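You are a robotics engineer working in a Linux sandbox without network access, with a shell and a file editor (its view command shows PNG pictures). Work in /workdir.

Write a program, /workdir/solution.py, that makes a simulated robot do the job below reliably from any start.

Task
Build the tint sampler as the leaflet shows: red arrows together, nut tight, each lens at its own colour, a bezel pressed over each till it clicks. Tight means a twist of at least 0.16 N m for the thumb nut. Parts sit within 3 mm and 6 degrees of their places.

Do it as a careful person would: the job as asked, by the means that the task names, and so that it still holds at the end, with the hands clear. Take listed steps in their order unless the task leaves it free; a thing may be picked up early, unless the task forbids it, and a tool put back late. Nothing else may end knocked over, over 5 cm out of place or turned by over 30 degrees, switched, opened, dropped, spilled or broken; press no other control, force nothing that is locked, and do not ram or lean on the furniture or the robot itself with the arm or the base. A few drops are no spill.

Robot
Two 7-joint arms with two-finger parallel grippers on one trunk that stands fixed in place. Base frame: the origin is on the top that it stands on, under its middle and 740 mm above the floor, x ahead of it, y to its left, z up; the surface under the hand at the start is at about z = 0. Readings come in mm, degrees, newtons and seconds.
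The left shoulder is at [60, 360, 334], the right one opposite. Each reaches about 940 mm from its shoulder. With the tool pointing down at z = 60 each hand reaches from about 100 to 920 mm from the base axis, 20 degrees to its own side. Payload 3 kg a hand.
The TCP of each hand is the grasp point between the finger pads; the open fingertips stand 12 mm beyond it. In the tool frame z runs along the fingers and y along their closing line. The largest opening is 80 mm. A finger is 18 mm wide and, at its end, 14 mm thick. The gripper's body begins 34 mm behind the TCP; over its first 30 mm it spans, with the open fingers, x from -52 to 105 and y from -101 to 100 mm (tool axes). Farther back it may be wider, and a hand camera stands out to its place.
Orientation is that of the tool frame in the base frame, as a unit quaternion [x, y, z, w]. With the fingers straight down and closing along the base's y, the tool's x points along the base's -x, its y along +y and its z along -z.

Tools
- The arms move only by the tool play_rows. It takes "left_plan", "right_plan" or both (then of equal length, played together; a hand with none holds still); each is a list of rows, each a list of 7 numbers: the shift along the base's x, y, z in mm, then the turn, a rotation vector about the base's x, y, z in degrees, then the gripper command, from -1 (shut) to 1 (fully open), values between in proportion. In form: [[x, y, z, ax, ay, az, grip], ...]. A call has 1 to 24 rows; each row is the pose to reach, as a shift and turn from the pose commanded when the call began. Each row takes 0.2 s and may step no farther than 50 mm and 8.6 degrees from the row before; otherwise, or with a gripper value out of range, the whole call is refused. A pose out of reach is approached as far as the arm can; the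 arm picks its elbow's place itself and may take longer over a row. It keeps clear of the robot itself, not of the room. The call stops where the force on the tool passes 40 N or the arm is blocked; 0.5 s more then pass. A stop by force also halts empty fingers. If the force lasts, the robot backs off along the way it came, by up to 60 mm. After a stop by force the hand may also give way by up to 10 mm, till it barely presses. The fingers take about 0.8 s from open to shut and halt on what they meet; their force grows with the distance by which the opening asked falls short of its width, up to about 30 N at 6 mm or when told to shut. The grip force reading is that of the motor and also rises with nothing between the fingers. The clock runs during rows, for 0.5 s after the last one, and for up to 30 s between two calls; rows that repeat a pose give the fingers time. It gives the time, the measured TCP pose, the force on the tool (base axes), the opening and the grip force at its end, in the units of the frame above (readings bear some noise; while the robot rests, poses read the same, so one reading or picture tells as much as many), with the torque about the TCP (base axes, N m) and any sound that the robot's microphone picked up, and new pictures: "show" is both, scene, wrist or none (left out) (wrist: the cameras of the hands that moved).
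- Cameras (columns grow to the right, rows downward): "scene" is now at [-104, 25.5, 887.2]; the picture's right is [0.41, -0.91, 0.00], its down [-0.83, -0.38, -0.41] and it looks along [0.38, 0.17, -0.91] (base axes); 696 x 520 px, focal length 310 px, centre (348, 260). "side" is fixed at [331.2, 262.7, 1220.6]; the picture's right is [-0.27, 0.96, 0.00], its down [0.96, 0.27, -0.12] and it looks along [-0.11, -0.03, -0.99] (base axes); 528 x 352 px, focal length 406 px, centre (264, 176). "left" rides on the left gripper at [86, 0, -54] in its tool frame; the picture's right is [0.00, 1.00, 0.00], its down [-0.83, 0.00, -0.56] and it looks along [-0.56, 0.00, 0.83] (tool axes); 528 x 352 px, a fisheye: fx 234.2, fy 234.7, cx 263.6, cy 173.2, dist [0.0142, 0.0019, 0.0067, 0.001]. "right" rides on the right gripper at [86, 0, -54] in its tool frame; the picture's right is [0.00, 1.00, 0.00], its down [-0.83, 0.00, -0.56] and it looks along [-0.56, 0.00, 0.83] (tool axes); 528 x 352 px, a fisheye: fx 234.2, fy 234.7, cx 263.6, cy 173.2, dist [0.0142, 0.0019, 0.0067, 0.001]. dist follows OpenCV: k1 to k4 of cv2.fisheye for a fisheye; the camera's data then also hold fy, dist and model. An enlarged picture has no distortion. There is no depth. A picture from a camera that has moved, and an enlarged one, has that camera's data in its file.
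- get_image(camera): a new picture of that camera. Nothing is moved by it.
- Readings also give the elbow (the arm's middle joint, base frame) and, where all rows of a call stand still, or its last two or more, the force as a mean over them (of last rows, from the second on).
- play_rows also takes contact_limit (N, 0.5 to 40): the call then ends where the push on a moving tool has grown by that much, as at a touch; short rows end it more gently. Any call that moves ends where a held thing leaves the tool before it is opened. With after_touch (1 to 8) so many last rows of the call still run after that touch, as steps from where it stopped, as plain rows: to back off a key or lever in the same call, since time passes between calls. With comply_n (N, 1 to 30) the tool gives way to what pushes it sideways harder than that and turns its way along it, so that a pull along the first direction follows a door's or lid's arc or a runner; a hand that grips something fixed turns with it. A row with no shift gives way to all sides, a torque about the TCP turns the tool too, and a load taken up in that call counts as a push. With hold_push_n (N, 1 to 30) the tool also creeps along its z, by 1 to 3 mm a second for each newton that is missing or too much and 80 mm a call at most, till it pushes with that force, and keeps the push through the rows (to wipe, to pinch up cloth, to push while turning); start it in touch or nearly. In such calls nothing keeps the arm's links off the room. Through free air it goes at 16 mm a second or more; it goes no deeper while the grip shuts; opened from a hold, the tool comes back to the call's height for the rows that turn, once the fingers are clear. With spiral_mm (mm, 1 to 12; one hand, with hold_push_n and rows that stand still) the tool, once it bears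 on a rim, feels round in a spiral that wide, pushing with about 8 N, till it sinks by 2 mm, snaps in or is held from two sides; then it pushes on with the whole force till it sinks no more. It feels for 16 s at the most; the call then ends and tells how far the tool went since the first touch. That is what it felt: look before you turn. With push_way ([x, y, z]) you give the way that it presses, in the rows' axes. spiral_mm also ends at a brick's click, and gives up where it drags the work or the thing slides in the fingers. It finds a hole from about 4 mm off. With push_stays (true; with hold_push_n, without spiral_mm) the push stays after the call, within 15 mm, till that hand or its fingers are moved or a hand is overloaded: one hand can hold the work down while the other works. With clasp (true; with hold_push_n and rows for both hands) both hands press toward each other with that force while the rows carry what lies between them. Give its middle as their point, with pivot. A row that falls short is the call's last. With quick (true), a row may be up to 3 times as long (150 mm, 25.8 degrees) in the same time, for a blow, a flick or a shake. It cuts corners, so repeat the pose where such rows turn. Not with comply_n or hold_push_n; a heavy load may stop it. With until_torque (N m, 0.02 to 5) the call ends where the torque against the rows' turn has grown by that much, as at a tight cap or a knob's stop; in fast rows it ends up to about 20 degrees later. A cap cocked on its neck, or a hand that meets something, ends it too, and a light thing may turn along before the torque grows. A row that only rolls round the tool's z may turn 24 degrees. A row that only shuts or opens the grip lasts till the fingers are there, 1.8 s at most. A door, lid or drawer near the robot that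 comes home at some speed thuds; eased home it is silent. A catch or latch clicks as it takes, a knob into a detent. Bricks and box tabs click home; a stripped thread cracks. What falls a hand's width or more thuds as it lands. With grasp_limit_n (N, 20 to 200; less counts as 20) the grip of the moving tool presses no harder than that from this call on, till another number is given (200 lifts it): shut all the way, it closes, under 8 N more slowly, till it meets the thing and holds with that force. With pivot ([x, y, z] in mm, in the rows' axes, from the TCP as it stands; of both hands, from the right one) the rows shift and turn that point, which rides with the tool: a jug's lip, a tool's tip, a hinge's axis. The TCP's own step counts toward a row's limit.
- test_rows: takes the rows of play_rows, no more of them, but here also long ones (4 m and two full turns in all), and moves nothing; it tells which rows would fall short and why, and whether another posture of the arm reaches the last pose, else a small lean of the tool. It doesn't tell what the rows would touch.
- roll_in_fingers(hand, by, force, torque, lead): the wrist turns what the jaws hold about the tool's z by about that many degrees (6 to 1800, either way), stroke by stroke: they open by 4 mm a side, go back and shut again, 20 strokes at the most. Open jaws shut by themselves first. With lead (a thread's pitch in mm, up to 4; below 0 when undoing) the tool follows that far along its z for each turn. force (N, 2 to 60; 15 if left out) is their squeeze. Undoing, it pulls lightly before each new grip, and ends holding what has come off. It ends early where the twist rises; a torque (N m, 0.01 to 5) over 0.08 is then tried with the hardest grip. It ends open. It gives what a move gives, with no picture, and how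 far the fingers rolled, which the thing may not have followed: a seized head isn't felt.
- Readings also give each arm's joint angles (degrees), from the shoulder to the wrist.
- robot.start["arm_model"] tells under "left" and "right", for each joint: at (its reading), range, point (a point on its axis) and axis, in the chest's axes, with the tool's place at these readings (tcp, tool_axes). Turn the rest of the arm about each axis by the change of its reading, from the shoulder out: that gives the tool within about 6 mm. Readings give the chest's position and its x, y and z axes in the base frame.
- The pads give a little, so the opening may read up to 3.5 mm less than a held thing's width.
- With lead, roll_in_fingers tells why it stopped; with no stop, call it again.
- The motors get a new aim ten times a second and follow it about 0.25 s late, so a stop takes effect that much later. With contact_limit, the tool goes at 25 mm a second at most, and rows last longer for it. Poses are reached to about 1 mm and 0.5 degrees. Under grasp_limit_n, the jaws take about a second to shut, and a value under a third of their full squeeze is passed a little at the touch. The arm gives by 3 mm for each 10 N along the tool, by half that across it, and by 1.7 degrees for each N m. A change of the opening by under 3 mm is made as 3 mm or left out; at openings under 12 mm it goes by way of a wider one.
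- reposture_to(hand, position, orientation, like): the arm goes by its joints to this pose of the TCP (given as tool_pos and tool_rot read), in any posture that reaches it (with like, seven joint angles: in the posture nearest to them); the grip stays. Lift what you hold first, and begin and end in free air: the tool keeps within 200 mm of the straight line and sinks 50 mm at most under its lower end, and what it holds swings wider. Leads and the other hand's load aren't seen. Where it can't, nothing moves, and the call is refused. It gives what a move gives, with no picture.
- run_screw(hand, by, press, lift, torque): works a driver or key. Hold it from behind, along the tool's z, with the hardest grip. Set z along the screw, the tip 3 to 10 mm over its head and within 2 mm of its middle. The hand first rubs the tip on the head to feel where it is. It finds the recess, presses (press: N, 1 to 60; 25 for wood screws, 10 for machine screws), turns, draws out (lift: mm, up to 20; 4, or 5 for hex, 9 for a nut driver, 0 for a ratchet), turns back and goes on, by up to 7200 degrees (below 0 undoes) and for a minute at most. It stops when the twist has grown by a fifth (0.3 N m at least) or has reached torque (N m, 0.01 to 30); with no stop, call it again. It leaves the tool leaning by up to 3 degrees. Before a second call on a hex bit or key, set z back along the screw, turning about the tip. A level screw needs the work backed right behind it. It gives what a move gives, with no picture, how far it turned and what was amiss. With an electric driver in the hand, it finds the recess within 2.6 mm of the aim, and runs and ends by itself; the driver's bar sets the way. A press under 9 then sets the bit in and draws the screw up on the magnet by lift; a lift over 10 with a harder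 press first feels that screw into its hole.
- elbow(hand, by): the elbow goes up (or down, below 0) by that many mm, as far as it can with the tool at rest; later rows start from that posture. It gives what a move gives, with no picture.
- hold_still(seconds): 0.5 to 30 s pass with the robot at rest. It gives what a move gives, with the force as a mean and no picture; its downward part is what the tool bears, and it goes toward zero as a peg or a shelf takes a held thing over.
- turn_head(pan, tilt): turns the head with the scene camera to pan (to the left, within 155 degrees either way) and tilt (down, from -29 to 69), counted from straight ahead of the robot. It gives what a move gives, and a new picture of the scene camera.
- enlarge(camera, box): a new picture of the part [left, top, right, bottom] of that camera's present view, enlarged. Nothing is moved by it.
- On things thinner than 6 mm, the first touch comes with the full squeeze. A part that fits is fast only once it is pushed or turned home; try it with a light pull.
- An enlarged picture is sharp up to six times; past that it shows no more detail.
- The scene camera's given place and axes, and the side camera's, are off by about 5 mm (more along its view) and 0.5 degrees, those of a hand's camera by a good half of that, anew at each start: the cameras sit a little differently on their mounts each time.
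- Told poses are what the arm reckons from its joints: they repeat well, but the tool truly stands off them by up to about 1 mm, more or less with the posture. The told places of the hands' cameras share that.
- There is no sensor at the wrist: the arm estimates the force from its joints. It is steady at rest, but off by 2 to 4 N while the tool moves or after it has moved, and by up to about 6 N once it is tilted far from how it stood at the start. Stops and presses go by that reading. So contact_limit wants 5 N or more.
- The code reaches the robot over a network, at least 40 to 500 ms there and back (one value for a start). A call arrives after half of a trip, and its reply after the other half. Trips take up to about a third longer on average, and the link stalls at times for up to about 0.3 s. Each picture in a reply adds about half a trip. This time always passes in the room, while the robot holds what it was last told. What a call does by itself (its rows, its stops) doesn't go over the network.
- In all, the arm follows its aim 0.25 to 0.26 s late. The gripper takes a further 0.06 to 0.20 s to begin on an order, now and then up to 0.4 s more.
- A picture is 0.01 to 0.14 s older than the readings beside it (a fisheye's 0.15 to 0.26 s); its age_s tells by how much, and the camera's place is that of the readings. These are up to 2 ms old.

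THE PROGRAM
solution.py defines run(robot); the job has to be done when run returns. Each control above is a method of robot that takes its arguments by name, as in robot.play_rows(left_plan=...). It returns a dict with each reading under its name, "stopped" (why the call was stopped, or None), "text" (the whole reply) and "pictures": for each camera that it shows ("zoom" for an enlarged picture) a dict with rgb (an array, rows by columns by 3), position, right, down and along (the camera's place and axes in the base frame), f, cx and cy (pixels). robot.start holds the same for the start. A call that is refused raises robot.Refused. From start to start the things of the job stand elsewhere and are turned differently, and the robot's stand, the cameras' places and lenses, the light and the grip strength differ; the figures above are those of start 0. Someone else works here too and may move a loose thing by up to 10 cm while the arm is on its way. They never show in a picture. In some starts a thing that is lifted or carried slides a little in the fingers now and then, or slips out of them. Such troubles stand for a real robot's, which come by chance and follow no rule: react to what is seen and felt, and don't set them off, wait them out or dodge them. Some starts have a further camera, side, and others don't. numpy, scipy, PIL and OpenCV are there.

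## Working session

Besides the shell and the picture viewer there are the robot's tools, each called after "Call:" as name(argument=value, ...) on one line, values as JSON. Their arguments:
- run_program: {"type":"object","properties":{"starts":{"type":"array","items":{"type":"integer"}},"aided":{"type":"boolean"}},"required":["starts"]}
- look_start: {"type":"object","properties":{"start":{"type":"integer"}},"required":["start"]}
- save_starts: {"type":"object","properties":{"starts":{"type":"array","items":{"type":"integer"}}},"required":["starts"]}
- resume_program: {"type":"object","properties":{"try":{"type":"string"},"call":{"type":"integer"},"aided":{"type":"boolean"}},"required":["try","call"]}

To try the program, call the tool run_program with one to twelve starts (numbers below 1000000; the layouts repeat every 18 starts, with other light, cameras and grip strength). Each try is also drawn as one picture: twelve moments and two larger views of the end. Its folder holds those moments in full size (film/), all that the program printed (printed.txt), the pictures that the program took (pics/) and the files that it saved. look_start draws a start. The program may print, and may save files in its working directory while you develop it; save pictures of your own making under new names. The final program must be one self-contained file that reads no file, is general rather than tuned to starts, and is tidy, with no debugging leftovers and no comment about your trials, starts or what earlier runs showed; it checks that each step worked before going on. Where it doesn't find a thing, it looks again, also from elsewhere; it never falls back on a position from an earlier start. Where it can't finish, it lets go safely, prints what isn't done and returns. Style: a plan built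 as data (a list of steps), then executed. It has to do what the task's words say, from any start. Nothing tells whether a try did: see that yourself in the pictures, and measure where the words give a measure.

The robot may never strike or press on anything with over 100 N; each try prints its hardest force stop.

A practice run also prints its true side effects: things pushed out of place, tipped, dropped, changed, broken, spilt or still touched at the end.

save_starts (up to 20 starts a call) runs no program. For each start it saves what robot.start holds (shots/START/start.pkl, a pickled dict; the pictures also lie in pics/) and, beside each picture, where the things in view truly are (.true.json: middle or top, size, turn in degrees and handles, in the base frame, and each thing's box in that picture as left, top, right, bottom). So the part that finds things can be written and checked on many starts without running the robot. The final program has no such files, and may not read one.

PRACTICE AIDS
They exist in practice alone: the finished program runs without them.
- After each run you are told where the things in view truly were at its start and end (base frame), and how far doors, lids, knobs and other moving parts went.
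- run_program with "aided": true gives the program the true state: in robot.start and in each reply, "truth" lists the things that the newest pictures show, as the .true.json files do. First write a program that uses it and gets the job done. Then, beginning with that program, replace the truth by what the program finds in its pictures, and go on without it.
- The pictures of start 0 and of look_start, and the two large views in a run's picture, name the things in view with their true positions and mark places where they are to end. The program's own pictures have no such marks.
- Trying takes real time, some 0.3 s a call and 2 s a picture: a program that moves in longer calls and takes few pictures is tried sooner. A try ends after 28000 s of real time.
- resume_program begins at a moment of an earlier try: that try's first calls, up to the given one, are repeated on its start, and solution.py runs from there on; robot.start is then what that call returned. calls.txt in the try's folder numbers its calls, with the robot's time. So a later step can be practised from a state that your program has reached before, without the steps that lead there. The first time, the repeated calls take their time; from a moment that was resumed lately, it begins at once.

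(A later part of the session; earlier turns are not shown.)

```bash
cd /workdir; cat src/d_find.py src/h_stock.py
```

```text
# ---------------------------------------------------------------- finding things

def flat(*heights):
    return [level(height * UP) for height in heights]


def leaning(heights, tilts):
    return [level(height * UP, yaw).turned(tilt * heading(yaw + 90)) for height, tilt, yaw in grid(heights, tilts, range(0, 360, 30))]


def matches(view, shape, lies, centre, reach):
    """Where a shape matches the edges within reach of a point: Fits, the best first.

    lies are the poses, at x = y = 0, in which it may lie. The search runs in the picture as it would look from above.
    """
    centre, eye = np.array([*centre[:2], np.mean([lie.p[2] for lie in lies]) + shape.height]), view.camera.p
    step = min(3.0, shape.radius / 20)
    half = int((reach + 1.4 * shape.radius) / step)
    offsets = step * np.arange(-half, half + 1)
    pixels = view.project(centre + grid(offsets, offsets, [0])).reshape(len(offsets), -1, 2)
    zoom = step * view.scale(centre)
    smooth = cv2.GaussianBlur(view.rgb, (0, 0), 0.35 * zoom)
    from_above = cv2.remap(smooth, (pixels - 0.5).astype(np.float32), None, cv2.INTER_LINEAR)
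    field = widened(thin_edges(from_above, max(1.0, 0.7 / zoom)) * view.shows(pixels), 1.2)

    def flattened(points):
        return (eye + (points - eye) * (centre[2] - eye[2]) / (points[:, 2:] - eye[2]) - centre)[:, :2] / step

    found = []
    for lie in lies:
        growth = (centre[2] - eye[2]) / (lie.p[2] + shape.height - eye[2])
        pose = lie.shifted((eye + (centre - eye) / growth) * [1, 1, 0])
        outline = visible(shape, pose, view)
        points = flattened(pose(outline.points))
        along = unit(flattened(pose(outline.points + 0.1 * outline.tangents)) - points)
        size = int(np.abs(points).max()) + 1
        pattern = np.zeros((2 * size + 1, 2 * size + 1), complex)
        np.add.at(pattern, tuple(np.round(points).astype(int).T + size), (along[:, 0] - 1j * along[:, 1]) ** 2)
        scores = sum(cv2.filter2D(part(field).astype(np.float32), -1, part(pattern), borderType=cv2.BORDER_CONSTANT)
                     for part in (np.real, np.imag)) / len(points)
        for row, column in np.argwhere((scores == maximum_filter(scores, 15)) & (scores > 0.3)):
            shift = np.array([offsets[row], offsets[column], 0.0])
            if np.abs(shift).max() <= reach:
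                found.append(Fit(pose.shifted(shift / growth), float(scores[row, column])))
    return sorted(found, key=lambda fit: -fit.support)


def find_leaflet(view):
    """The leaflet is the sloping sheet that is whiter than all that lies round it."""
    white = cv2.GaussianBlur(view.rgb.min(2), (0, 0), 1.5) / np.percentile(view.rgb.min(2), 95)

    def whiteness(points):
        at = np.clip(view.project(points), 0, view.size - 1).astype(int)
        return white[at[..., 1], at[..., 0]]

    best = np.array([500.0, 0.0, 0.0])
    for reach, step in (([250, 650, 30], [14, 14, 5]), ([15, 15, 5], [3, 3, 1])):
        tries = best + grid(*(np.arange(-r, r + 1, s) for r, s in zip(reach, step)))
        axes, places = turn(tries[:, 2:] * UP).transpose(0, 2, 1), tries[:, None] * [1, 1, 0]
        inside, outside = (whiteness(leaflet_border(margin) @ axes + places) for margin in (-9, 9))
        scores = np.clip(inside - outside, -0.4, 0.4).mean(1)
        best = tries[scores.argmax()]
    return Fit(level(best * [1, 1, 0], best[2]), float(scores.max() / 0.4))


def redness(colours):
    return (colours[..., 0] - colours[..., 1:].max(-1)) / (colours.sum(-1) + 30)


def ring_colour(view, pose, radii, height):
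    """The median colour on rings round a part's axis; NaN if they are out of sight."""
    colours = view.colours(pose(np.vstack([circle(0, 0, height, radius).points for radius in radii])))
    return np.median(colours, 0) if len(colours) else np.full(3, np.nan)


def facing_arrow(view, kind, pose):
    """The pose of the foot or the wheel, turned so that its x axis points at the red arrow; None if none shows."""
    radius, height, step = (118.0, FOOT_TOP, 0.25) if kind == "foot" else (103.5, PLATE, 45.0)
    angles = np.arange(0.0, 360.0, step)
    patch = grid([radius - 2.5, radius, radius + 2.5], np.arange(-3.0, 3.1), [height])
    pixels = view.project(pose(patch @ turn(angles[:, None] * UP).transpose(0, 2, 1)))
    red = (redness(view.sample(pixels)) * view.shows(pixels)).mean(1)
    return pose.turned(angles[red.argmax()] * UP) if red.max() > np.median(red) + 0.07 else None


def unlikeness(colours, names):
    """How far each colour is from each of the named tints."""
    return np.nan_to_num(((unit(np.array(colours))[:, None] - unit(np.array([TINTS[name] for name in names]))) ** 2).sum(-1))


def read_dots(view, wheel):
    """For each colour, the number of the pocket that has its dot."""
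    eye, colours = wheel.inverse()(view.camera.p), []
    for centre in DOTS:
        seen = view.colours(wheel(in_sight(circle(*centre, 6.0), eye, SHAPES["wheel"].tubes).points))
        colours.append(np.median(seen, 0) if len(seen) else np.full(3, np.nan))
    if np.isnan(colours).any(1).sum() > 1:
        return None
    return {list(TINTS)[name]: int(pocket) for pocket, name in zip(*linear_sum_assignment(unlikeness(colours, TINTS)))}


def lens_at_pocket(view, pocket):
    """How a lens lies at a pocket, flat in it or with one side on the rim; None if neither suits the view."""
    shape = SHAPES["lens"]
    seated = view.locate(shape, pocket.shifted(0.4 * UP), np.array([0.35, 0.35, 0.4, 0.2, 0.2, 0.01]))
    perches = [pocket.shifted(3.6 * heading(way) + 2.1 * UP).turned(8.5 * heading(way - 90)) for way in range(0, 360, 45)]
    perched = max((view.locate(shape, perch, np.array([1, 1, 0.3, 2, 2, 0.01])) for perch in perches),
                  key=lambda fit: fit.support)
    best = perched if perched.support > seated.support + 0.045 and perched.pose.tilt > 4 else seated
    return best.pose if best.support > 0.62 else None


# How each kind is looked for from afar: the ways that it may lie, and the least support that counts.
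FROM_AFAR = {
    "foot": (flat(0), 0.5),
    "wheel": ([level([0, 0, 0], yaw) for yaw in range(0, 45, 5)], 0.45),
    "nut": (flat(0), 0.5),
    "bezel": (flat(0), 0.58),
    "lens": (flat(PEG_TOP) + leaning([PEG_TOP], [40]), 0.52),
}
Sighting = namedtuple("Sighting", "kind pose support colour rough")


def sightings(view, kind, centre, reach, rough):
    """All that looks like a thing of this kind within reach of a point."""
    shape, (lies, least) = SHAPES[kind], FROM_AFAR[kind]
    found, seen = [], []
    for pose, support in matches(view, shape, lies, centre, reach):
        if support < least or any(apart(pose.p, other) < 0.6 * shape.radius for other in seen):
            continue
        seen.append(pose.p)
        colour = ring_colour(view, pose, shape.radius * np.array([0.65, 0.75, 0.85]), shape.height)
        if kind in ("foot", "wheel"):
            pose = facing_arrow(view, kind, view.locate(shape, pose, np.array([3, 3, 0.5, 0.05, 0.05, 3])).pose)
        if pose and (kind != "nut" or redness(colour) > 0.15):
            found.append(Sighting(kind, level(pose.p, pose.yaw), support - 0.002 * pose.tilt, colour, rough))
    return found


def pinpoint(view, thing, reach, floor):
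    """Exactly how a thing lies, from a close view of the place where it is expected; None if it isn't there.

    floor gives the height of the surface at a place; nothing lies under it.
    """
    shape, near = SHAPES[thing.kind], thing.pose
    if thing.kind == "foot":
        guesses = [([level([0, 0, 0], near.yaw)], [2, 2, 0.7, 0.1, 0.1, 0.01])]
    elif thing.kind == "wheel":
        guesses = [([level(z * UP, near.yaw + off) for z, off in grid([0, FOOT_TOP], [-4, 0, 4])], [2, 2, 1, 0.1, 0.1, 2])]
    else:
        heights = np.arange(0, 60 if thing.kind == "nut" else 36, 4)
        guesses = [(flat(*heights), [1.5, 1.5, 2, 0.1, 0.1, 0.1]), (flat(*heights), [2, 2, 3, 5, 5, 0.1]),
                   (leaning(heights[1::3], [20, 40]), [2.5, 2.5, 4, 6, 6, 0.1])]
    best = Fit(None, 0.55)
    for lies, spread in guesses:
        found = matches(view, shape, lies, near.p, reach)
        for guess in [guess for guess in found if guess.pose.p[2] > floor(guess.pose.p) - 5][:3]:
            fit = view.locate(shape, guess.pose, np.array(spread))
            if fit.support > best.support + 0.02 and fit.pose.p[2] > floor(fit.pose.p) - 4:
                best = fit
        if best.support > 0.9:
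            break
    if best.pose and thing.kind in ("foot", "wheel"):
        return facing_arrow(view, thing.kind, best.pose) or best.pose
    return best.pose


def bare_places(view, mat):
    """Places where the table shows nothing but the mat's colour, and how far that holds round each."""
    step, xs, ys = 10.0, np.arange(0.0, 700.0, 10.0), np.arange(-800.0, 800.0, 10.0)
    places = grid(xs, ys, [0])
    pixels = view.project(places)
    bare = (np.linalg.norm(unit(view.sample(pixels)) - unit(mat), axis=1) < 0.15) & view.shows(pixels)
    room = step * distance_transform_edt(np.pad(bare.reshape(len(xs), -1), 1))[1:-1, 1:-1]
    return places, room.ravel()


# ---------------------------------------------------------------- taking stock

TILES, TILE_REACH = grid([100, 500], [-600, -200, 200, 600], [0]), 200.0
# Places and yaws from which the left hand looks round when the head's camera isn't enough; the right one mirrors them.
LOOKOUTS = [([430, 640, 400], -150), ([420, 130, 400], 180), ([150, 760, 400], -120)]


class Stock:
    """Knows where the parts are, and looks for them when that is in doubt."""

    def __init__(self, link, room):
        self.link, self.room = link, room
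        self.foot, self.wheel, self.nut = Thing("foot"), Thing("wheel"), Thing("nut")
        self.lenses = {colour: Thing("lens", colour) for colour in TINTS}
        self.bezels = [Thing("bezel") for _ in POCKETS]
        self.parts = [self.foot, self.wheel, self.nut, *self.bezels, *self.lenses.values()]
        room.things += self.parts
        self.in_doubt = True
        self.drift = np.zeros(3)  # by how much the head's camera misplaces things
        self.decoys = []  # kinds and places that looked right from afar only
        self.bare = None

    def loose(self, kind):
        return [thing for thing in self.parts if thing.kind == kind and (thing.seat is None or kind == "foot")]

    def floor(self, place):
        """The height of the surface that a small part would lie on at a place."""
        on_wheel = self.wheel.seat is not None and apart(place, self.wheel.pose.p) < WHEEL_RADIUS
        return (FOOT_TOP + PLATE) * on_wheel

    def views(self, whole, enlarge):
        """Enlarged views, with their centres, of the tiles and the large parts that a camera sees."""
        border = leaflet_border(10)
        leaflet = self.room.leaflet(np.vstack([border, border * [1, 1, 0]]))
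        whole.hide(leaflet)
        large = [found.pose.p for kind in ("foot", "wheel") if self.loose(kind)
                 for found in matches(whole, SHAPES[kind], FROM_AFAR[kind][0], [300, 0], 750)[:1]]
        for centre, reach in [(centre, 30.0) for centre in large] + [(tile, TILE_REACH) for tile in TILES]:
            pixels = whole.project(centre + grid(*[np.linspace(-reach, reach, 5)] * 2, [0]))
            if whole.shows(pixels).mean() > 0.4 and (whole.fisheye is None or whole.scale(centre) > 0.3):
                margin = reach + (35 if reach == TILE_REACH else FOOT_RADIUS)
                view = enlarge(centre + grid([-margin, margin], [-margin, margin], [0]))
                view.hide(leaflet)
                yield view, centre, reach

    def head_views(self):
        for hand in self.room.hands:
            self.room.park(hand)
        for pan, tilt in ((0, 62), (15, 55), (-15, 55)):
            picture = self.link("turn_head", pan=pan, tilt=tilt)["pictures"]["scene"]
            whole = View(picture, told_camera(picture).shifted(self.drift))
            leaflet = find_leaflet(whole)
            if leaflet.support > 0.4:
                self.room.leaflet, self.overview = leaflet.pose, whole
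                return self.views(whole, lambda points: self.link.enlarged("scene", whole, whole.project(points)))
        raise Setback("the leaflet is nowhere to be seen")

    def rounds(self):
        """The views of a search, one standpoint after another."""
        yield self.head_views(), True
        for place, yaw in LOOKOUTS:
            for hand in sorted(self.room.hands, key=lambda hand: self.hidden_side() * hand.outward, reverse=True):
                posture = hand.chain.solve(np.multiply(place, [1, hand.outward, 1]), yaw * hand.outward)[0]
                self.room.travel(Stance(1, posture, hand))
                hand.grip(FULL_OPENING)
                yield self.views(hand.look(), hand.look), False

    def hidden_side(self):
        """The side on which the bench reaches farther, as the foot's place tells."""
        return self.foot.pose.p[1] if self.foot.pose else 1.0

    def likeliest(self, sighted):
        """For each kind, the best sightings that are no decoys and don't overlap what is known or each other."""
        mounted = self.wheel.seat is not None
        taken = [(thing.pose.p, SHAPES[thing.kind].radius) for thing in self.parts if thing.seat and thing.kind in SMALL]
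        chosen = {kind: [] for kind in FROM_AFAR}
        for kind, best in chosen.items():
            radius = SHAPES[kind].radius
            decoys = [place for other, place in self.decoys if other == kind]
            decoys += list(self.wheel.pose(POCKETS)) if mounted and kind == "lens" else []
            for found in sorted((found for found in sighted if found.kind == kind), key=lambda found: -found.support):
                free = all(apart(found.pose.p, place) > max(size, radius) for place, size in taken) or kind == "foot"
                if free and len(best) < len(self.loose(kind)) and all(apart(found.pose.p, at) > 15 for at in decoys):
                    best.append(found)
                    taken += [(found.pose.p, radius)] * (kind in SMALL or not mounted)
        return chosen

    def adopt(self, kind, found):
        """Gives each loose thing of a kind the sighting that suits its colour and its last place best."""
        things = self.loose(kind)
        costs = np.array([[0.05 * (not thing.pose or apart(thing.pose.p, one.pose.p) > 25) for thing in things] for one in found])
        if kind == "lens":
            costs += unlikeness([one.colour for one in found], [thing.colour for thing in things])
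        for one, thing in zip(*linear_sum_assignment(costs)):
            thing, one = things[thing], found[one]
            if not thing.seat:
                thing.pose, thing.rough = one.pose, one.rough
            elif apart(thing.pose.p, one.pose.p) > 6 or abs(wrap(thing.pose.yaw - one.pose.yaw)) > 5:
                self.move_sampler(one.pose.shifted(FOOT_TOP * UP))

    def survey(self):
        """Looks for the loose parts from one standpoint after another, till none is missing."""
        sighted = []
        for views, rough in self.rounds():
            sighted += [found for view, centre, reach in views for kind in FROM_AFAR if self.loose(kind)
                        for found in sightings(view, kind, centre, reach, rough)]
            chosen = self.likeliest(sighted)
            for kind, found in chosen.items():
                if found:
                    self.adopt(kind, found)
            if all(len(found) == len(self.loose(kind)) for kind, found in chosen.items()):
                break
        else:
            if not all(thing.pose for thing in self.parts):
                raise Setback("not found: " + ", ".join(thing.name for thing in self.parts if not thing.pose))
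        if self.bare is None:
            self.note_fixtures()
        self.in_doubt = False

    def note_fixtures(self):
        """Notes the pegs that the lenses lie on, and the bare places on the mat."""
        for lens in self.lenses.values():
            self.room.things.append(Thing("peg", pose=level(lens.pose.p * [1, 1, 0])))
            self.room.things[-1].rough = lens.rough
        mat = np.nanmedian([ring_colour(self.overview, bezel.pose, [36, 40], 0) for bezel in self.bezels], 0)
        self.bare = bare_places(self.overview, mat)

    def correct(self, thing, pose):
        """Takes a close sighting over. What the head's camera saw along with the thing is off by as much."""
        if thing.rough and abs(pose.p[2] - thing.pose.p[2]) < 5:
            error = (pose.p - thing.pose.p) * [1, 1, 0]
            self.drift += error
            self.room.leaflet = self.room.leaflet.shifted(error)
            for other in self.room.things:
                other.pose = other.pose.shifted(error * other.rough)
        thing.pose, thing.rough = pose, False

    def miss(self, thing):
        self.in_doubt = True
        self.decoys = self.decoys[-1:] + [(thing.kind, thing.pose.p)] * (thing.kind in ("lens", "bezel"))
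        raise Setback(f"the {thing.name} is not where it was")

    def fit(self, thing, seat):
        thing.seat, thing.pose, thing.rough = seat, self.wheel.pose @ seat, False

    def move_sampler(self, wheel):
        for thing in self.parts:
            thing.pose = wheel @ thing.seat if thing.seat else thing.pose

    def refit_sampler(self, view, turns=(0,)):
        """Finds the mounted wheel anew in a close view; it may have turned by about one of these angles."""
        covered = [apart(POCKETS, bezel.seat.p).argmin() for bezel in self.bezels if bezel.seat]
        shape, spread = wheel_shape(covered, bool(self.nut.seat)), np.array([3, 3, 0.8, 0.1, 0.1, 1.5])
        guesses = [level([*self.wheel.pose.p[:2], FOOT_TOP], self.wheel.pose.yaw + by) for by in turns]
        fit = max((view.locate(shape, guess, spread) for guess in guesses), key=lambda fit: fit.support)
        if fit.support < 0.42:
            self.miss(self.wheel)
        self.move_sampler(level(fit.pose.p, fit.pose.yaw))
```

```bash
cd /workdir; cat src/i_handle.py src/z_debug.py
```

```text
# ---------------------------------------------------------------- handling parts

# How each kind is held: the opening on the way down, the reading with it in the fingers, and the height of the
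# grasp point over its underside.
Grip = namedtuple("Grip", "wide width height")
GRIPS = {"wheel": Grip(50.0, 33.0, 20.0), "nut": Grip(44.0, 28.8, 16.0),
         "lens": Grip(52.0, 37.9, 12.3), "bezel": Grip(65.0, 50.9, 14.3)}
ASKEW = 4.0  # a part that leans more than this in the fingers is laid down and taken again
AT_SEAT = 7.0  # a part that lies nearer than this to its seat is worked into it where it lies
SEARCH = 30.0  # how far from its expected place a close look seeks a thing


def grips(hand, kind):
    return abs(hand.width - GRIPS[kind].width) < 3.0


def grasp_point(kind, pose):
    """Where the grasp point goes for a part that lies so; the fingers reach lower on one that leans."""
    middle = SHAPES[kind].height / 2 if kind != "wheel" else 0.0
    return pose(middle * UP) + (GRIPS[kind].height - middle - np.interp(pose.tilt, [10, 35], [0, 5])) * UP


def grasp_yaws(pose, step=15.0):
    """A part that leans is taken at the ends of its level diameter."""
    return np.arange(0.0, 360.0, step) if pose.tilt < 8 else bearing(pose.R[:, 2]) + grid([0, 180], [-8, 0, 8]).sum(1)


class Handler:
    """Picks parts up, carries them and lets them go."""

    def __init__(self, room, stock):
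        self.room, self.stock, self.hands = room, stock, room.hands

    def stance(self, hands, place, opening, yaws=ALL_YAWS, lean=0.0):
        """The best stance of these hands over a place; an arm that is out already is preferred."""
        options = [best_of(self.room.stances(hand, place, opening, yaws, lean)) for hand in hands]
        return max(options, key=lambda stance: stance.merit * (1 if stance.hand.parked else 2))

    def look_at(self, hand, thing):
        shape = SHAPES[thing.kind]
        return hand.look(None if shape.radius > 100 else envelope(level(thing.pose.p), shape.radius + SEARCH, shape.height))

    def sight(self, hand, thing):
        """Finds exactly how a thing under the hand lies, and returns the view."""
        view = self.look_at(hand, thing)
        pose = pinpoint(view, thing, SEARCH, self.stock.floor)
        if pose is None:
            self.stock.miss(thing)
        self.stock.correct(thing, pose)
        return view

    def visit(self, thing, yaws=ALL_YAWS):
        """Brings an open hand over a thing, and returns the hand."""
        hand = self.room.travel(self.stance(self.hands, [*thing.pose.p[:2], HOVER], FULL_OPENING, yaws))
        hand.grip(FULL_OPENING)
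        return hand

    def on_sampler(self, thing):
        return apart(thing.pose.p, self.stock.foot.pose.p) < FOOT_RADIUS

    def reaches(self, kind, seat):
        """How well the better hand gets a part to a seat, at either of two yaws that lie next to each other."""
        place, opening = grasp_point(kind, seat), GRIPS[kind].wide
        merits = [[stance.merit for stance in self.room.stances(hand, place, opening)] for hand in self.hands]
        return np.reshape(merits, (2, -1, 2)).max(1).min(1).max()

    def choose(self, things, seat):
        """The thing, and the stance over it, from which a hand best brings it to a seat; also whether it can."""
        kind, room = things[0].kind, self.room
        goal, opening = grasp_point(kind, seat), GRIPS[kind].wide
        puts = {hand: room.stances(hand, goal, opening) for hand in self.hands}
        options = []
        for thing in things:
            place, yaws = grasp_point(kind, thing.pose), grasp_yaws(thing.pose)
            urgency = 1000 if self.on_sampler(thing) else 1
            takes = {hand: room.stances(hand, place, opening, yaws) for hand in self.hands}
            for hand in self.hands:
                ends = [best_of(puts[hand])] * len(yaws)
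                if kind == "wheel":
                    ends = room.stances(hand, goal, opening, yaws + seat.yaw - thing.pose.yaw)
                for take, put in zip(takes[hand], ends):
                    both = min(take.merit, put.merit) + 0.1 * (take.merit + put.merit)
                    merit = both * (1 if hand.parked else 1.6) if put.merit > 0 else 0.1 * take.merit
                    options.append((merit * urgency if take.merit > 0 else -1, thing, take, put.merit > 0))
            if kind != "wheel" and max(best_of(stances).merit for stances in takes.values()) < 12:
                take = best_of([best_of(room.stances(hand, place, opening, grasp_yaws(thing.pose, 5.0), lean))
                                for hand in self.hands for lean in LEANS])
                options.append((0.3 * take.merit, thing, take, False))
        return best_of(options)[1:]

    def pick(self, thing, stance, seat=None):
        """Takes a thing that lies under the stance and lifts it, unless it is at its seat already."""
        grip = GRIPS[thing.kind]
        hand = self.room.travel(stance)
        hand.grip(grip.wide)
        view, yaw = self.sight(hand, thing), hand.yaw
        if seat and apart(thing.pose.p, seat.p) < AT_SEAT:
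            raise Setback(f"the {thing.name} lies at its seat")
        if np.abs(wrap(grasp_yaws(thing.pose) - yaw)).min() > 8:
            raise Setback(f"the {thing.name} leans")
        x, y, z = grasp_point(thing.kind, thing.pose) - 0.12 * hand.lean * heading(yaw)
        if not hand.lower(hand.at([x, y, max(z, TIP + 0.5 + 0.14 * hand.lean)])):
            for side in (-1, 1):
                x, y, z = hand.pose([0, side * (grip.wide / 2 + 7), TIP])
                self.room.snags = self.room.snags[-3:] + [(x, y, 3.0, z + 2)]
            raise Setback(f"the fingers met something beside the {thing.name}")
        hand.grip(SHUT)
        if not grips(hand, thing.kind):
            raise Setback(f"the fingers did not get the {thing.name}")
        pose = thing.pose if thing.kind == "wheel" else thing.pose @ level([0, 0, 0], yaw - thing.pose.yaw)
        hand.hold = hand.pose.inverse() @ pose
        if self.on_sampler(thing):
            hand.move(hand.aim.shifted(10 * UP), contact_limit=9)
        hand.load = thing
        hand.rise()
        self.check_load(hand)
        return view

    def note_loss(self, hand):
        """If the load has left the fingers, it has to be looked for."""
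        if hand.load and not grips(hand, hand.load.kind):
            hand.load.pose = level([*hand.pose.p[:2], 0], hand.load.pose.yaw)
            hand.load, self.stock.in_doubt = None, True

    def check_load(self, hand):
        name = hand.load.name
        self.note_loss(hand)
        if not hand.load:
            raise Setback(f"the {name} slipped out of the fingers")

    def fetch(self, things, seat):
        """Gets one of the things into a hand that can bring it to the seat, by way of the mat if need be."""
        for _ in range(3):
            thing, stance, direct = self.choose(things, seat)
            view = self.pick(thing, stance, seat)
            if direct and thing.pose.tilt < ASKEW:
                return stance.hand, view
            self.lay_down(stance.hand)
            things = [thing]
        raise Setback(f"no hand can bring the {thing.name} to its place")

    def over(self, hand, seat, yaws=ALL_YAWS):
        """The best stance from which a hand sets its load on a seat."""
        return self.stance([hand], grasp_point(hand.load.kind, seat), GRIPS[hand.load.kind].wide, yaws)

    def carry(self, stance):
        self.check_load(self.room.travel(stance))

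    def refit_hold(self, hand, view):
        """Finds how the load sits in the fingers, and masks it in the view."""
        shape = SHAPES[hand.load.kind]
        spread = [2, 2, 1, 1, 1, 2] if hand.load.kind == "wheel" else [1.8, 0.8, 1, 1, 2.5, 0.1]
        fit = view.locate(shape, hand.pose @ hand.hold, np.array(spread))
        if fit.support > 0.5:
            hand.hold = hand.pose.inverse() @ fit.pose
        if fit.support < 0.5 or fit.pose.tilt > ASKEW:
            raise Setback(f"the {hand.load.name} has shifted in the fingers")
        view.hide(envelope(fit.pose, shape.radius + 2, shape.height + 1))

    def goal(self, hand, seat):
        """The tool's pose with the load at its seat; a round part keeps its yaw."""
        yaw = seat.yaw if hand.load.kind == "wheel" else (hand.pose @ hand.hold).yaw
        return level(seat.p, yaw) @ hand.hold.inverse()

    def line_up(self, stance, seat, height):
        """Holds the load this high over a seat on the wheel, looks at both, and returns the tool's goal."""
        hand, wheel, shape = stance.hand, self.stock.wheel, SHAPES[stance.hand.load.kind]
        self.carry(stance)
        hand.move(self.goal(hand, wheel.pose @ seat).shifted(height * UP))
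        view = hand.look(np.vstack([envelope(hand.pose @ hand.hold, shape.radius + 5, shape.height), envelope(wheel.pose @ seat, 50, 0)]))
        self.check_load(hand)
        self.refit_hold(hand, view)
        self.stock.refit_sampler(view)
        return self.goal(hand, wheel.pose @ seat)

    def let_go(self, hand):
        """Opens the fingers and takes the hand up."""
        if hand.load:
            hand.load.pose, hand.load = hand.pose @ hand.hold, None
        if hand.opening == SHUT:
            hand.grip(round(hand.width + 10))
        hand.rise()

    def lay_down(self, hand):
        """Lays the load on a bare place of the mat, where both hands reach it if there is such a place."""
        thing, (places, bare), posts = hand.load, self.stock.bare, self.room.posts()[1:]
        shape, grip = SHAPES[thing.kind], GRIPS[thing.kind]
        room = np.minimum(bare, (apart(places[:, None], posts) - posts[:, 2]).min(1))
        places = [*places[(room > shape.radius + 35) & (places[:, :2] % 40 == 0).all(1)]]
        places += [thing.pose.p * [1, 1, 0]] * int(thing.pose.p[2] < 3)
        options = []
        for place in sorted(places, key=lambda place: apart(place, hand.pose.p)):
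            own = self.stance([hand], place + grip.height * UP, grip.wide, lean=hand.lean)
            other = self.stance([self.room.other(hand)], place + grip.height * UP, grip.wide)
            options.append((min(own.merit, 18) * np.clip(other.merit / 18, 0.1, 1), own))
            if options[-1][0] == 18:
                break
        if not options:
            raise Setback(f"there is no room to lay the {thing.name} down")
        self.carry(best_of(options)[1])
        lowest = envelope(hand.pose @ hand.hold, shape.radius, 0)[:, 2].min()
        hand.lower(hand.aim.shifted(-min(lowest - 0.5, hand.aim.p[2] - TIP - 0.5) * UP))
        self.let_go(hand)
        thing.pose = level(thing.pose.p * [1, 1, 0], thing.pose.yaw)

    def free_hands(self):
        """Leaves both hands empty and at least at their hovering height."""
        for hand in self.hands:
            self.note_loss(hand)
            if hand.load:
                hand.rise()
                self.lay_down(hand)
            self.let_go(hand)




# ---- development trace
import pickle as _pk, time as _tm
np.set_printoptions(precision=2, suppress=True, linewidth=200)
_T = open('trace.txt', 'w', buffering=1); _S = {'n': 0, 'link': None}
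def _log(*a): print('%6.1f' % (_S['link'].readings['time_s'] if _S['link'] else 0), *a, file=_T)
def _p(P): return 'None' if P is None else '%s yaw %.1f tilt %.1f' % (P.p, P.yaw, P.tilt)
def _keep(view, tag):
    _S['n'] += 1; name = 'v%03d_%s' % (_S['n'], tag)
    d = dict(view.__dict__); d['rgb'] = d['rgb'].astype(np.uint8); d['camera'] = (view.camera.p, view.camera.R)
    _pk.dump(d, open(name + '.pkl', 'wb')); return name
def _wrap(owner, name, after=None, before=None):
    f = owner[name] if isinstance(owner, dict) else getattr(owner, name)
    def g(*a, **k):
        if before: before(*a, **k)
        r = f(*a, **k)
        if after: after(r, *a, **k)
        return r
    owner.__setitem__(name, g) if isinstance(owner, dict) else setattr(owner, name, g)
def _call(r, link, control, **k):
    _S['link'] = link; _S['calls'] = _S.get('calls', 0) + 1
    if r.get('stopped') or r.get('heard'): _log('   ! call', _S['calls'], control, r.get('stopped'), r.get('heard'))
_wrap(Link, '__call__', _call)
_wrap(Job, 'attempt', before=lambda job, step: _log('== STEP', step.title, 'call', _S.get('calls', 0)))
def _dump(*a):
    job = _S.get('job')
    if job: _pk.dump(dict(things=[(t.kind, t.colour, t.pose and (t.pose.p, t.pose.R), t.seat and (t.seat.p, t.seat.R)) for t in job.room.things], leaflet=job.room.leaflet and (job.room.leaflet.p, job.room.leaflet.R), readings={k: v for k, v in job.link.readings.items() if k != 'pictures'}, bare=job.stock.bare, loads=[h.load and (job.room.things.index(h.load), h.hold.p, h.hold.R) for h in job.hands]), open('s%03d.pkl' % _S.get('calls', 0), 'wb'))
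_wrap(Job, 'attempt', before=lambda job, step: _S.update(job=job))
_wrap(Setback, '__init__', before=lambda s, *a: (_log('   REFUSED' if isinstance(s, Refusal) else '   SETBACK', *a, 'call', _S.get('calls', 0)), isinstance(s, Refusal) or _dump()))
_last = {}
_wrap(View, 'locate', lambda r, *a: _last.update(fit=r, all=_last.get('all', []) + [round(r.support, 2)]))
_wrap(globals(), 'pinpoint', lambda r, view, thing, *a: _log('  sight', thing.name, _p(r), 'was', thing.pose.p, _last['all'], _keep(view, thing.kind)), lambda *a: _last.update(all=[]))
_wrap(globals(), 'lens_at_pocket', lambda r, view, pocket: _log('  pocket', r and _p(pocket.inverse() @ r), _last['all'][0], max(_last['all'][1:]), _keep(view, 'pocket')), lambda *a: _last.update(all=[]))
_wrap(Stock, 'refit_sampler', lambda r, s, view, *a: _log('  wheel', _p(s.wheel.pose), 'sup %.2f' % max(_last['all'])), lambda s, view, *a: _last.update(all=[]))
_wrap(Handler, 'refit_hold', lambda r, s, h, view: _log('  hold', h.hold.p, 'tilt %.1f' % h.hold.tilt, 'sup %.2f' % _last['fit'].support, 'w', h.width), lambda s, h, view: _log('  look', _keep(view, 'hold')))
_wrap(Hand, 'rock_down', lambda r, h, goal, *a: _log('  rock', a, '%.2f' % r, 'xy', (h.pose.p - goal.p)[:2], 'F', h.reading('wrist_force'), 'w', h.width))
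_wrap(Hand, 'screw', lambda r, h, angle, *a, **k: _log('  screw', angle, 'z %.1f' % h.pose.p[2], 'Tz', h.reading('wrist_torque')[2], 'F', h.reading('wrist_force'), h.posture.round()))
_wrap(Hand, 'calibrate', lambda r, h: _log('  calibrate', r, h.mount.p))
_wrap(Room, 'travel', lambda r, room, st: _log('  travel', st.hand.side, 'merit %.1f' % st.merit, st.hand.pose.p.round(), 'yaw %.0f' % st.hand.yaw, st.hand.posture.round()))
_wrap(Stock, 'survey', lambda r, s: _log('  survey', [(t.name, *t.pose.p[:2].round().tolist()) for t in s.parts if t.seat is None]))
_wrap(Stock, 'likeliest', lambda r, s, x: _log('  round', {k: [round(f.support, 2) for f in v] for k, v in r.items() if v}))
_wrap(Job, 'press', lambda r, job, h, pose: _log('  pressed', '%.2f' % (h.pose.p[2] - pose.p[2]), 'w', h.width))
_wrap(Stock, 'fit', before=lambda s, thing, seat: _log('  FIT', thing.name, (s.wheel.pose @ seat).inverse()(thing.pose.p), 'tilt %.1f' % thing.pose.tilt))

def _tp(h, q, *s, o=Hand.take_posture):
    a = h.posture
    try: o(h, q, *s)
    except Setback as e:
        _log('   LEG', h.side, a.round().tolist(), q.round().tolist(), h.load and h.load.name); raise
Hand.take_posture = _tp
```

```bash
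cd /workdir; cat src/j_job.py
```

```text
# ---------------------------------------------------------------- the job

NUT_START = 8.5  # how far the nut rides above the hub when it meets the thread
TIGHT = 0.3  # N m; well over what is asked, since the twist reading is coarse
TRIES = 12


class Job:
    """The steps of the leaflet. Each may be begun again after a setback."""

    def __init__(self, robot):
        self.link = Link(robot)
        self.hands = [Hand(self.link, side) for side in ("left", "right")]
        self.room = Room(self.hands)
        self.stock = Stock(self.link, self.room)
        self.handler = Handler(self.room, self.stock)
        self.pockets = None  # for each colour, the seat of its lens and bezel in the wheel's frame
        self.home, self.lifted = None, False  # the sampler's first yaw, and whether it has been lifted to turn it
        self.snaps_before = {}  # for each colour, the snaps heard before its bezel's turn came

    def get_ready(self):
        for hand in self.hands:
            hand.rise(hand.berth[2])
            reach = (hand.pose.p - hand.chain.shoulder) * [1, 1, 0]
            hand.move(hand.pose.shifted(unit(reach) * min(440 - apart(reach), 0)))
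        for hand in self.hands:
            self.room.park(hand)
        for hand in self.hands:
            hand.grip(FULL_OPENING)
            hand.calibrate()

    def mount_wheel(self):
        stock, handler, wheel = self.stock, self.handler, self.stock.wheel
        hand = handler.visit(stock.foot, stock.foot.pose.yaw + grid([-70, 70], range(-45, 46, 15)).sum(1))
        handler.sight(hand, stock.foot)
        seat = level([*stock.foot.pose.p[:2], stock.foot.pose.p[2] + FOOT_TOP], stock.foot.pose.yaw)
        if apart(wheel.pose.p, seat.p) > AT_SEAT:
            hand, view = handler.fetch([wheel], seat)
            dots = read_dots(view, wheel.pose)
            if dots is None:
                raise Setback("the wheel's dots can't be read")
            self.pockets = {colour: Pose(POCKETS[pocket]) for colour, pocket in dots.items()}
            handler.carry(handler.over(hand, seat, [seat.yaw + hand.yaw - (hand.pose @ hand.hold).yaw]))
            handler.refit_hold(hand, hand.look(envelope(hand.pose @ hand.hold, 80, 0)))
            goal = handler.goal(hand, seat)
            hand.move(goal.shifted((HOVER - goal.p[2]) * UP))
            if not hand.lower(goal.shifted(27 * UP)) or hand.rock_down(goal, 27, -0.5) > 2.5:
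                raise Setback("the wheel did not go onto the post")
            handler.let_go(hand)
        handler.sight(hand, wheel)
        if np.linalg.norm(wheel.pose.p - seat.p) > 3 or abs(wrap(wheel.pose.yaw - seat.yaw)) > 5:
            raise Setback("the wheel does not sit right")
        stock.fit(wheel, Pose([0, 0, 0]))
        stock.fit(stock.foot, Pose(-FOOT_TOP * UP))
        self.home = seat.yaw

    def start_nut(self):
        """Sets the nut on the stud and turns it into the thread."""
        handler, seat = self.handler, Pose((HUB_TOP + NUT_START) * UP)
        hand, _ = handler.fetch([self.stock.nut], self.stock.wheel.pose @ seat)
        stance, span = self.room.swivel(hand, grasp_point("nut", self.stock.wheel.pose @ seat), GRIPS["nut"].wide)
        goal = handler.line_up(stance, seat, 14)
        if not hand.lower(goal.shifted(6 * UP)) or hand.rock_down(goal, 6, -1.5) > 2.2:
            raise Setback("the nut did not go onto the stud")
        hand.load = None
        self.stock.fit(self.stock.nut, seat)
        hand.screw(span)
        handler.let_go(hand)

    def twist(self, hand, count):
        """Turns on in small steps; yields the twist reading after each."""
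        for _ in range(count):
            hand.screw(5.0)
            yield hand.reading("wrist_torque")[2]

    def proves_tight(self, hand):
        """Takes the nut and turns it on slowly, till the twist is surely enough."""
        idle = np.mean(list(self.twist(hand, 4)))
        self.take_nut(hand)
        twists = []
        for reading in self.twist(hand, 14):
            twists.append(reading - idle)
            if len(twists) > 4 and np.mean(twists[-4:]) > TIGHT:
                return True
        return False

    def over_nut(self):
        """The best stance for turning the nut, and the angle that it allows."""
        swivels = [self.room.swivel(hand, grasp_point("nut", self.stock.nut.pose), GRIPS["nut"].wide) for hand in self.hands]
        return max(swivels, key=lambda swivel: swivel[0].merit * (1 if swivel[0].hand.parked else 1.3))

    def straddle_nut(self, hand):
        if not hand.lower(hand.at(grasp_point("nut", self.stock.nut.pose))):
            raise Setback("the fingers met something beside the nut")

    def take_nut(self, hand):
        hand.grip(SHUT)
        if not grips(hand, "nut"):
            raise Setback("the fingers did not get the nut")

    def fasten_nut(self):
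        stock, handler, nut = self.stock, self.handler, self.stock.nut
        if apart(nut.pose.p, stock.wheel.pose.p) > AT_SEAT:
            self.start_nut()
        stance, span = self.over_nut()
        snug = tight = False
        for _ in range(int(3600 / max(span, 60)) + 4):
            hand = self.room.travel(stance)
            hand.grip(GRIPS["nut"].wide)
            nut.seat = None
            stock.refit_sampler(handler.sight(hand, nut))
            place = stock.wheel.pose.inverse()(nut.pose.p)
            if apart(place) > AT_SEAT:
                raise Setback("the nut has come off the stud")
            nut.seat = Pose(place * UP)
            if tight and place[2] > HUB_TOP + 2.5:
                raise Setback("the nut is stuck above the hub")
            if tight:
                return
            self.straddle_nut(hand)
            if snug:
                snug = tight = self.proves_tight(hand)
            else:
                self.take_nut(hand)
                snug = bool(hand.screw(span, until_torque=0.25)["stopped"])
            handler.let_go(hand)
        raise Setback("the nut does not get tight")

    def turn_sampler(self, yaw):
        """Lifts the sampler a little by its nut, and sets it down again at this yaw."""
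        stock, handler = self.stock, self.handler
        for _ in range(4):
            if abs(wrap(stock.wheel.pose.yaw - yaw)) < 10:
                return
            stance, span = self.over_nut()
            hand = self.room.travel(stance)
            hand.grip(GRIPS["nut"].wide)
            stock.refit_sampler(handler.look_at(hand, stock.nut))
            self.straddle_nut(hand)
            self.take_nut(hand)
            low, before, self.lifted = hand.aim, hand.yaw, True
            if not hand.play(hand.way(low.shifted(10 * UP), 2.0))["stopped"]:
                hand.screw(min((stock.wheel.pose.yaw - yaw) % 360, span, 180), pitch=0.0, step=ROW_TURN)
            stock.move_sampler(stock.wheel.pose.turned((hand.yaw - before) * UP))
            hand.play(hand.way(Pose(low.p, hand.aim.R), 1.5))
            handler.let_go(hand)
            view = handler.look_at(hand, stock.wheel)
            stock.refit_sampler(view, range(-20, 21, 4))
            stock.move_sampler(facing_arrow(view, "wheel", stock.wheel.pose) or stock.wheel.pose)
        raise Setback("the sampler does not turn")

    def bring_within_reach(self, kind, seat):
        """Turns the sampler if a pocket lies where no hand can work."""
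        stock, options = self.stock, []
        wheel = stock.wheel.pose
        for yaw in (wheel.yaw, *(self.home + np.array([0, 180, 90, 270]))):
            stock.move_sampler(level(wheel.p, yaw))
            options.append((min(self.handler.reaches(kind, stock.wheel.pose @ seat), 10), yaw))
            if options[-1][0] == 10:
                break
        stock.move_sampler(wheel)
        self.turn_sampler(best_of(options)[1])

    def turn_sampler_back(self):
        self.turn_sampler(self.home)
        if self.lifted:
            self.fasten_nut()

    def offset(self, thing, seat):
        """Where a part lies as seen from its seat."""
        return (self.stock.wheel.pose @ seat).inverse()(thing.pose.p)

    def seat_lens(self, colour):
        stock, handler, lens, seat = self.stock, self.handler, self.stock.lenses[colour], self.pockets[colour]
        if apart(self.offset(lens, seat)) > AT_SEAT:
            self.bring_within_reach("lens", seat)
            hand, _ = handler.fetch([lens], stock.wheel.pose @ seat)
            goal = handler.line_up(handler.over(hand, stock.wheel.pose @ seat), seat, 30)
            if not hand.lower(goal.shifted(7 * UP)):
                raise Setback(f"the {lens.name} met something over its pocket")
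            tips_on_rim = RIM_TOP - PLATE - (goal.p[2] - TIP - (stock.wheel.pose @ seat).p[2])
            height = hand.rock_down(goal, 7, max(tips_on_rim, 0) - 1.3)
            hand.play([goal.shifted(height * UP)])
            handler.let_go(hand)
        else:
            hand = handler.visit(lens)
        for _ in range(4):
            view = handler.look_at(hand, lens)
            stock.refit_sampler(view)
            pose = lens_at_pocket(view, stock.wheel.pose @ seat)
            if pose and pose.tilt < 4:
                return stock.fit(lens, seat)
            if pose:
                lens.pose = pose
            else:
                handler.sight(hand, lens)
            if apart(self.offset(lens, seat)) > AT_SEAT:
                break
            hand = self.centre_lens(lens, stock.wheel.pose @ seat)
        raise Setback(f"the {lens.name} is not in its pocket")

    def centre_lens(self, lens, pocket):
        """Closes the fingers round a lens that rests on its pocket's rim, so that it slides in."""
        yaws = bearing(lens.pose.p - pocket.p) + grid([-90, 90], [-15, 0, 15]).sum(1)
        place = pocket.p + (RIM_TOP - PLATE + TIP + 0.6) * UP
        hand = self.room.travel(self.handler.stance(self.hands, place + 3 * UP, 58.0, yaws))
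        hand.grip(58.0)
        hand.lower(hand.at(place))
        hand.grip(2 * LENS_RADIUS - 1)
        hand.grip(GRIPS["lens"].wide)
        hand.rise()
        return hand

    def press(self, hand, pose):
        """Presses down from a pose, harder and harder, till something snaps."""
        before = self.link.snaps
        for depth in (3.5, 7.0, 10.0, 13.0):
            stopped = hand.play(hand.way(pose.shifted(-depth * UP), 1.5))["stopped"]
            if stopped or self.link.snaps > before or np.linalg.norm(hand.reading("wrist_force")) > 30:
                break
        hand.play([pose])

    def set_on_rim(self, hand, seat, snaps):
        """Gets the held bezel over a pocket's rim, and returns the tool's goal. It fits at one yaw in thirty degrees."""
        yaws = ALL_YAWS
        for twist in (15, 7, 15, 15, 0):
            goal = self.handler.line_up(self.handler.over(hand, self.stock.wheel.pose @ seat, yaws), seat, 32)
            if hand.lower(goal.shifted(7 * UP)) and hand.rock_down(goal, 7, -0.5) < 1.7 or self.link.snaps > snaps:
                return goal
            hand.rise()
            yaws = goal.yaw + twist + np.arange(0.0, 360.0, 30.0)
        raise Setback("the bezel does not go over the rim")

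    def press_bezel(self, colour):
        stock, handler, seat = self.stock, self.handler, self.pockets[colour]
        before = self.snaps_before.setdefault(colour, self.link.snaps)
        bezel = min(stock.loose("bezel"), key=lambda bezel: apart(self.offset(bezel, seat)))
        if apart(self.offset(bezel, seat)) > AT_SEAT:
            self.bring_within_reach("bezel", seat)
            hand, _ = handler.fetch(stock.loose("bezel"), stock.wheel.pose @ seat)
            bezel, goal = hand.load, self.set_on_rim(hand, seat, before)
            bezel.pose, hand.load = stock.wheel.pose @ seat, None
            if self.link.snaps == before:
                self.press(hand, goal)
            handler.let_go(hand)
        else:
            hand = handler.visit(bezel)
        handler.sight(hand, bezel)
        if self.link.snaps == before and apart(self.offset(bezel, seat)) < 2.5:
            top = bezel.pose.p + (BEZEL_TOP + TIP) * UP
            hand.grip(2 * BEZEL_HOLE + 1)
            above = hand.at(top)
            hand.move(above.shifted(2 * UP))
            self.press(hand, above)
            hand.rise()
            handler.sight(hand, bezel)
        if self.link.snaps == before or np.linalg.norm(self.offset(bezel, seat)) > 3:
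            handler.pick(bezel, handler.choose([bezel], stock.wheel.pose @ seat)[1])
            raise Setback("the bezel did not click")
        stock.fit(bezel, seat)

    def stand_clear(self):
        for hand in self.hands:
            self.room.park(hand)

    def give_up(self):
        """Sets down what a hand still holds, right where it is."""
        for hand in self.hands:
            with suppress(Setback):
                if hand.load:
                    hand.lower(hand.at([*hand.pose.p[:2], GRIPS[hand.load.kind].height]), feel=HOVER)
            with suppress(Setback):
                self.handler.let_go(hand)

    def attempt(self, step):
        """Does a step, and begins it again after a setback; returns the last setback if it can't be done."""
        for failures in range(TRIES):
            self.room.whim = min(0.1 * failures, 0.5)
            try:
                self.handler.free_hands()
                if step.needs_parts and self.stock.in_doubt:
                    self.stock.survey()
                return step.action(self, *step.arguments)
            except Setback as setback:
                print(f"{step.title}: {setback}")
                reason = setback
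        return reason


Step = namedtuple("Step", "title action arguments needs_parts", defaults=((), True))
PLAN = [
    Step("get the hands ready", Job.get_ready, needs_parts=False),
    Step("put the wheel on the foot, arrows together", Job.mount_wheel),
    Step("screw the thumb nut tight", Job.fasten_nut),
    *(Step(f"seat the {colour} lens", Job.seat_lens, (colour,)) for colour in TINTS),
    *(Step(f"press a bezel over the {colour} lens", Job.press_bezel, (colour,)) for colour in TINTS),
    Step("leave the sampler facing as it did", Job.turn_sampler_back),
    Step("take the hands clear", Job.stand_clear, needs_parts=False),
]


def run(robot):
    job = Job(robot)
    for number, step in enumerate(PLAN):
        if job.attempt(step):
            job.give_up()
            job.attempt(PLAN[-1])
            print("Not done:", "; ".join(step.title for step in PLAN[number:-1] or [step]))
            return
    print("The tint sampler is built.")
```

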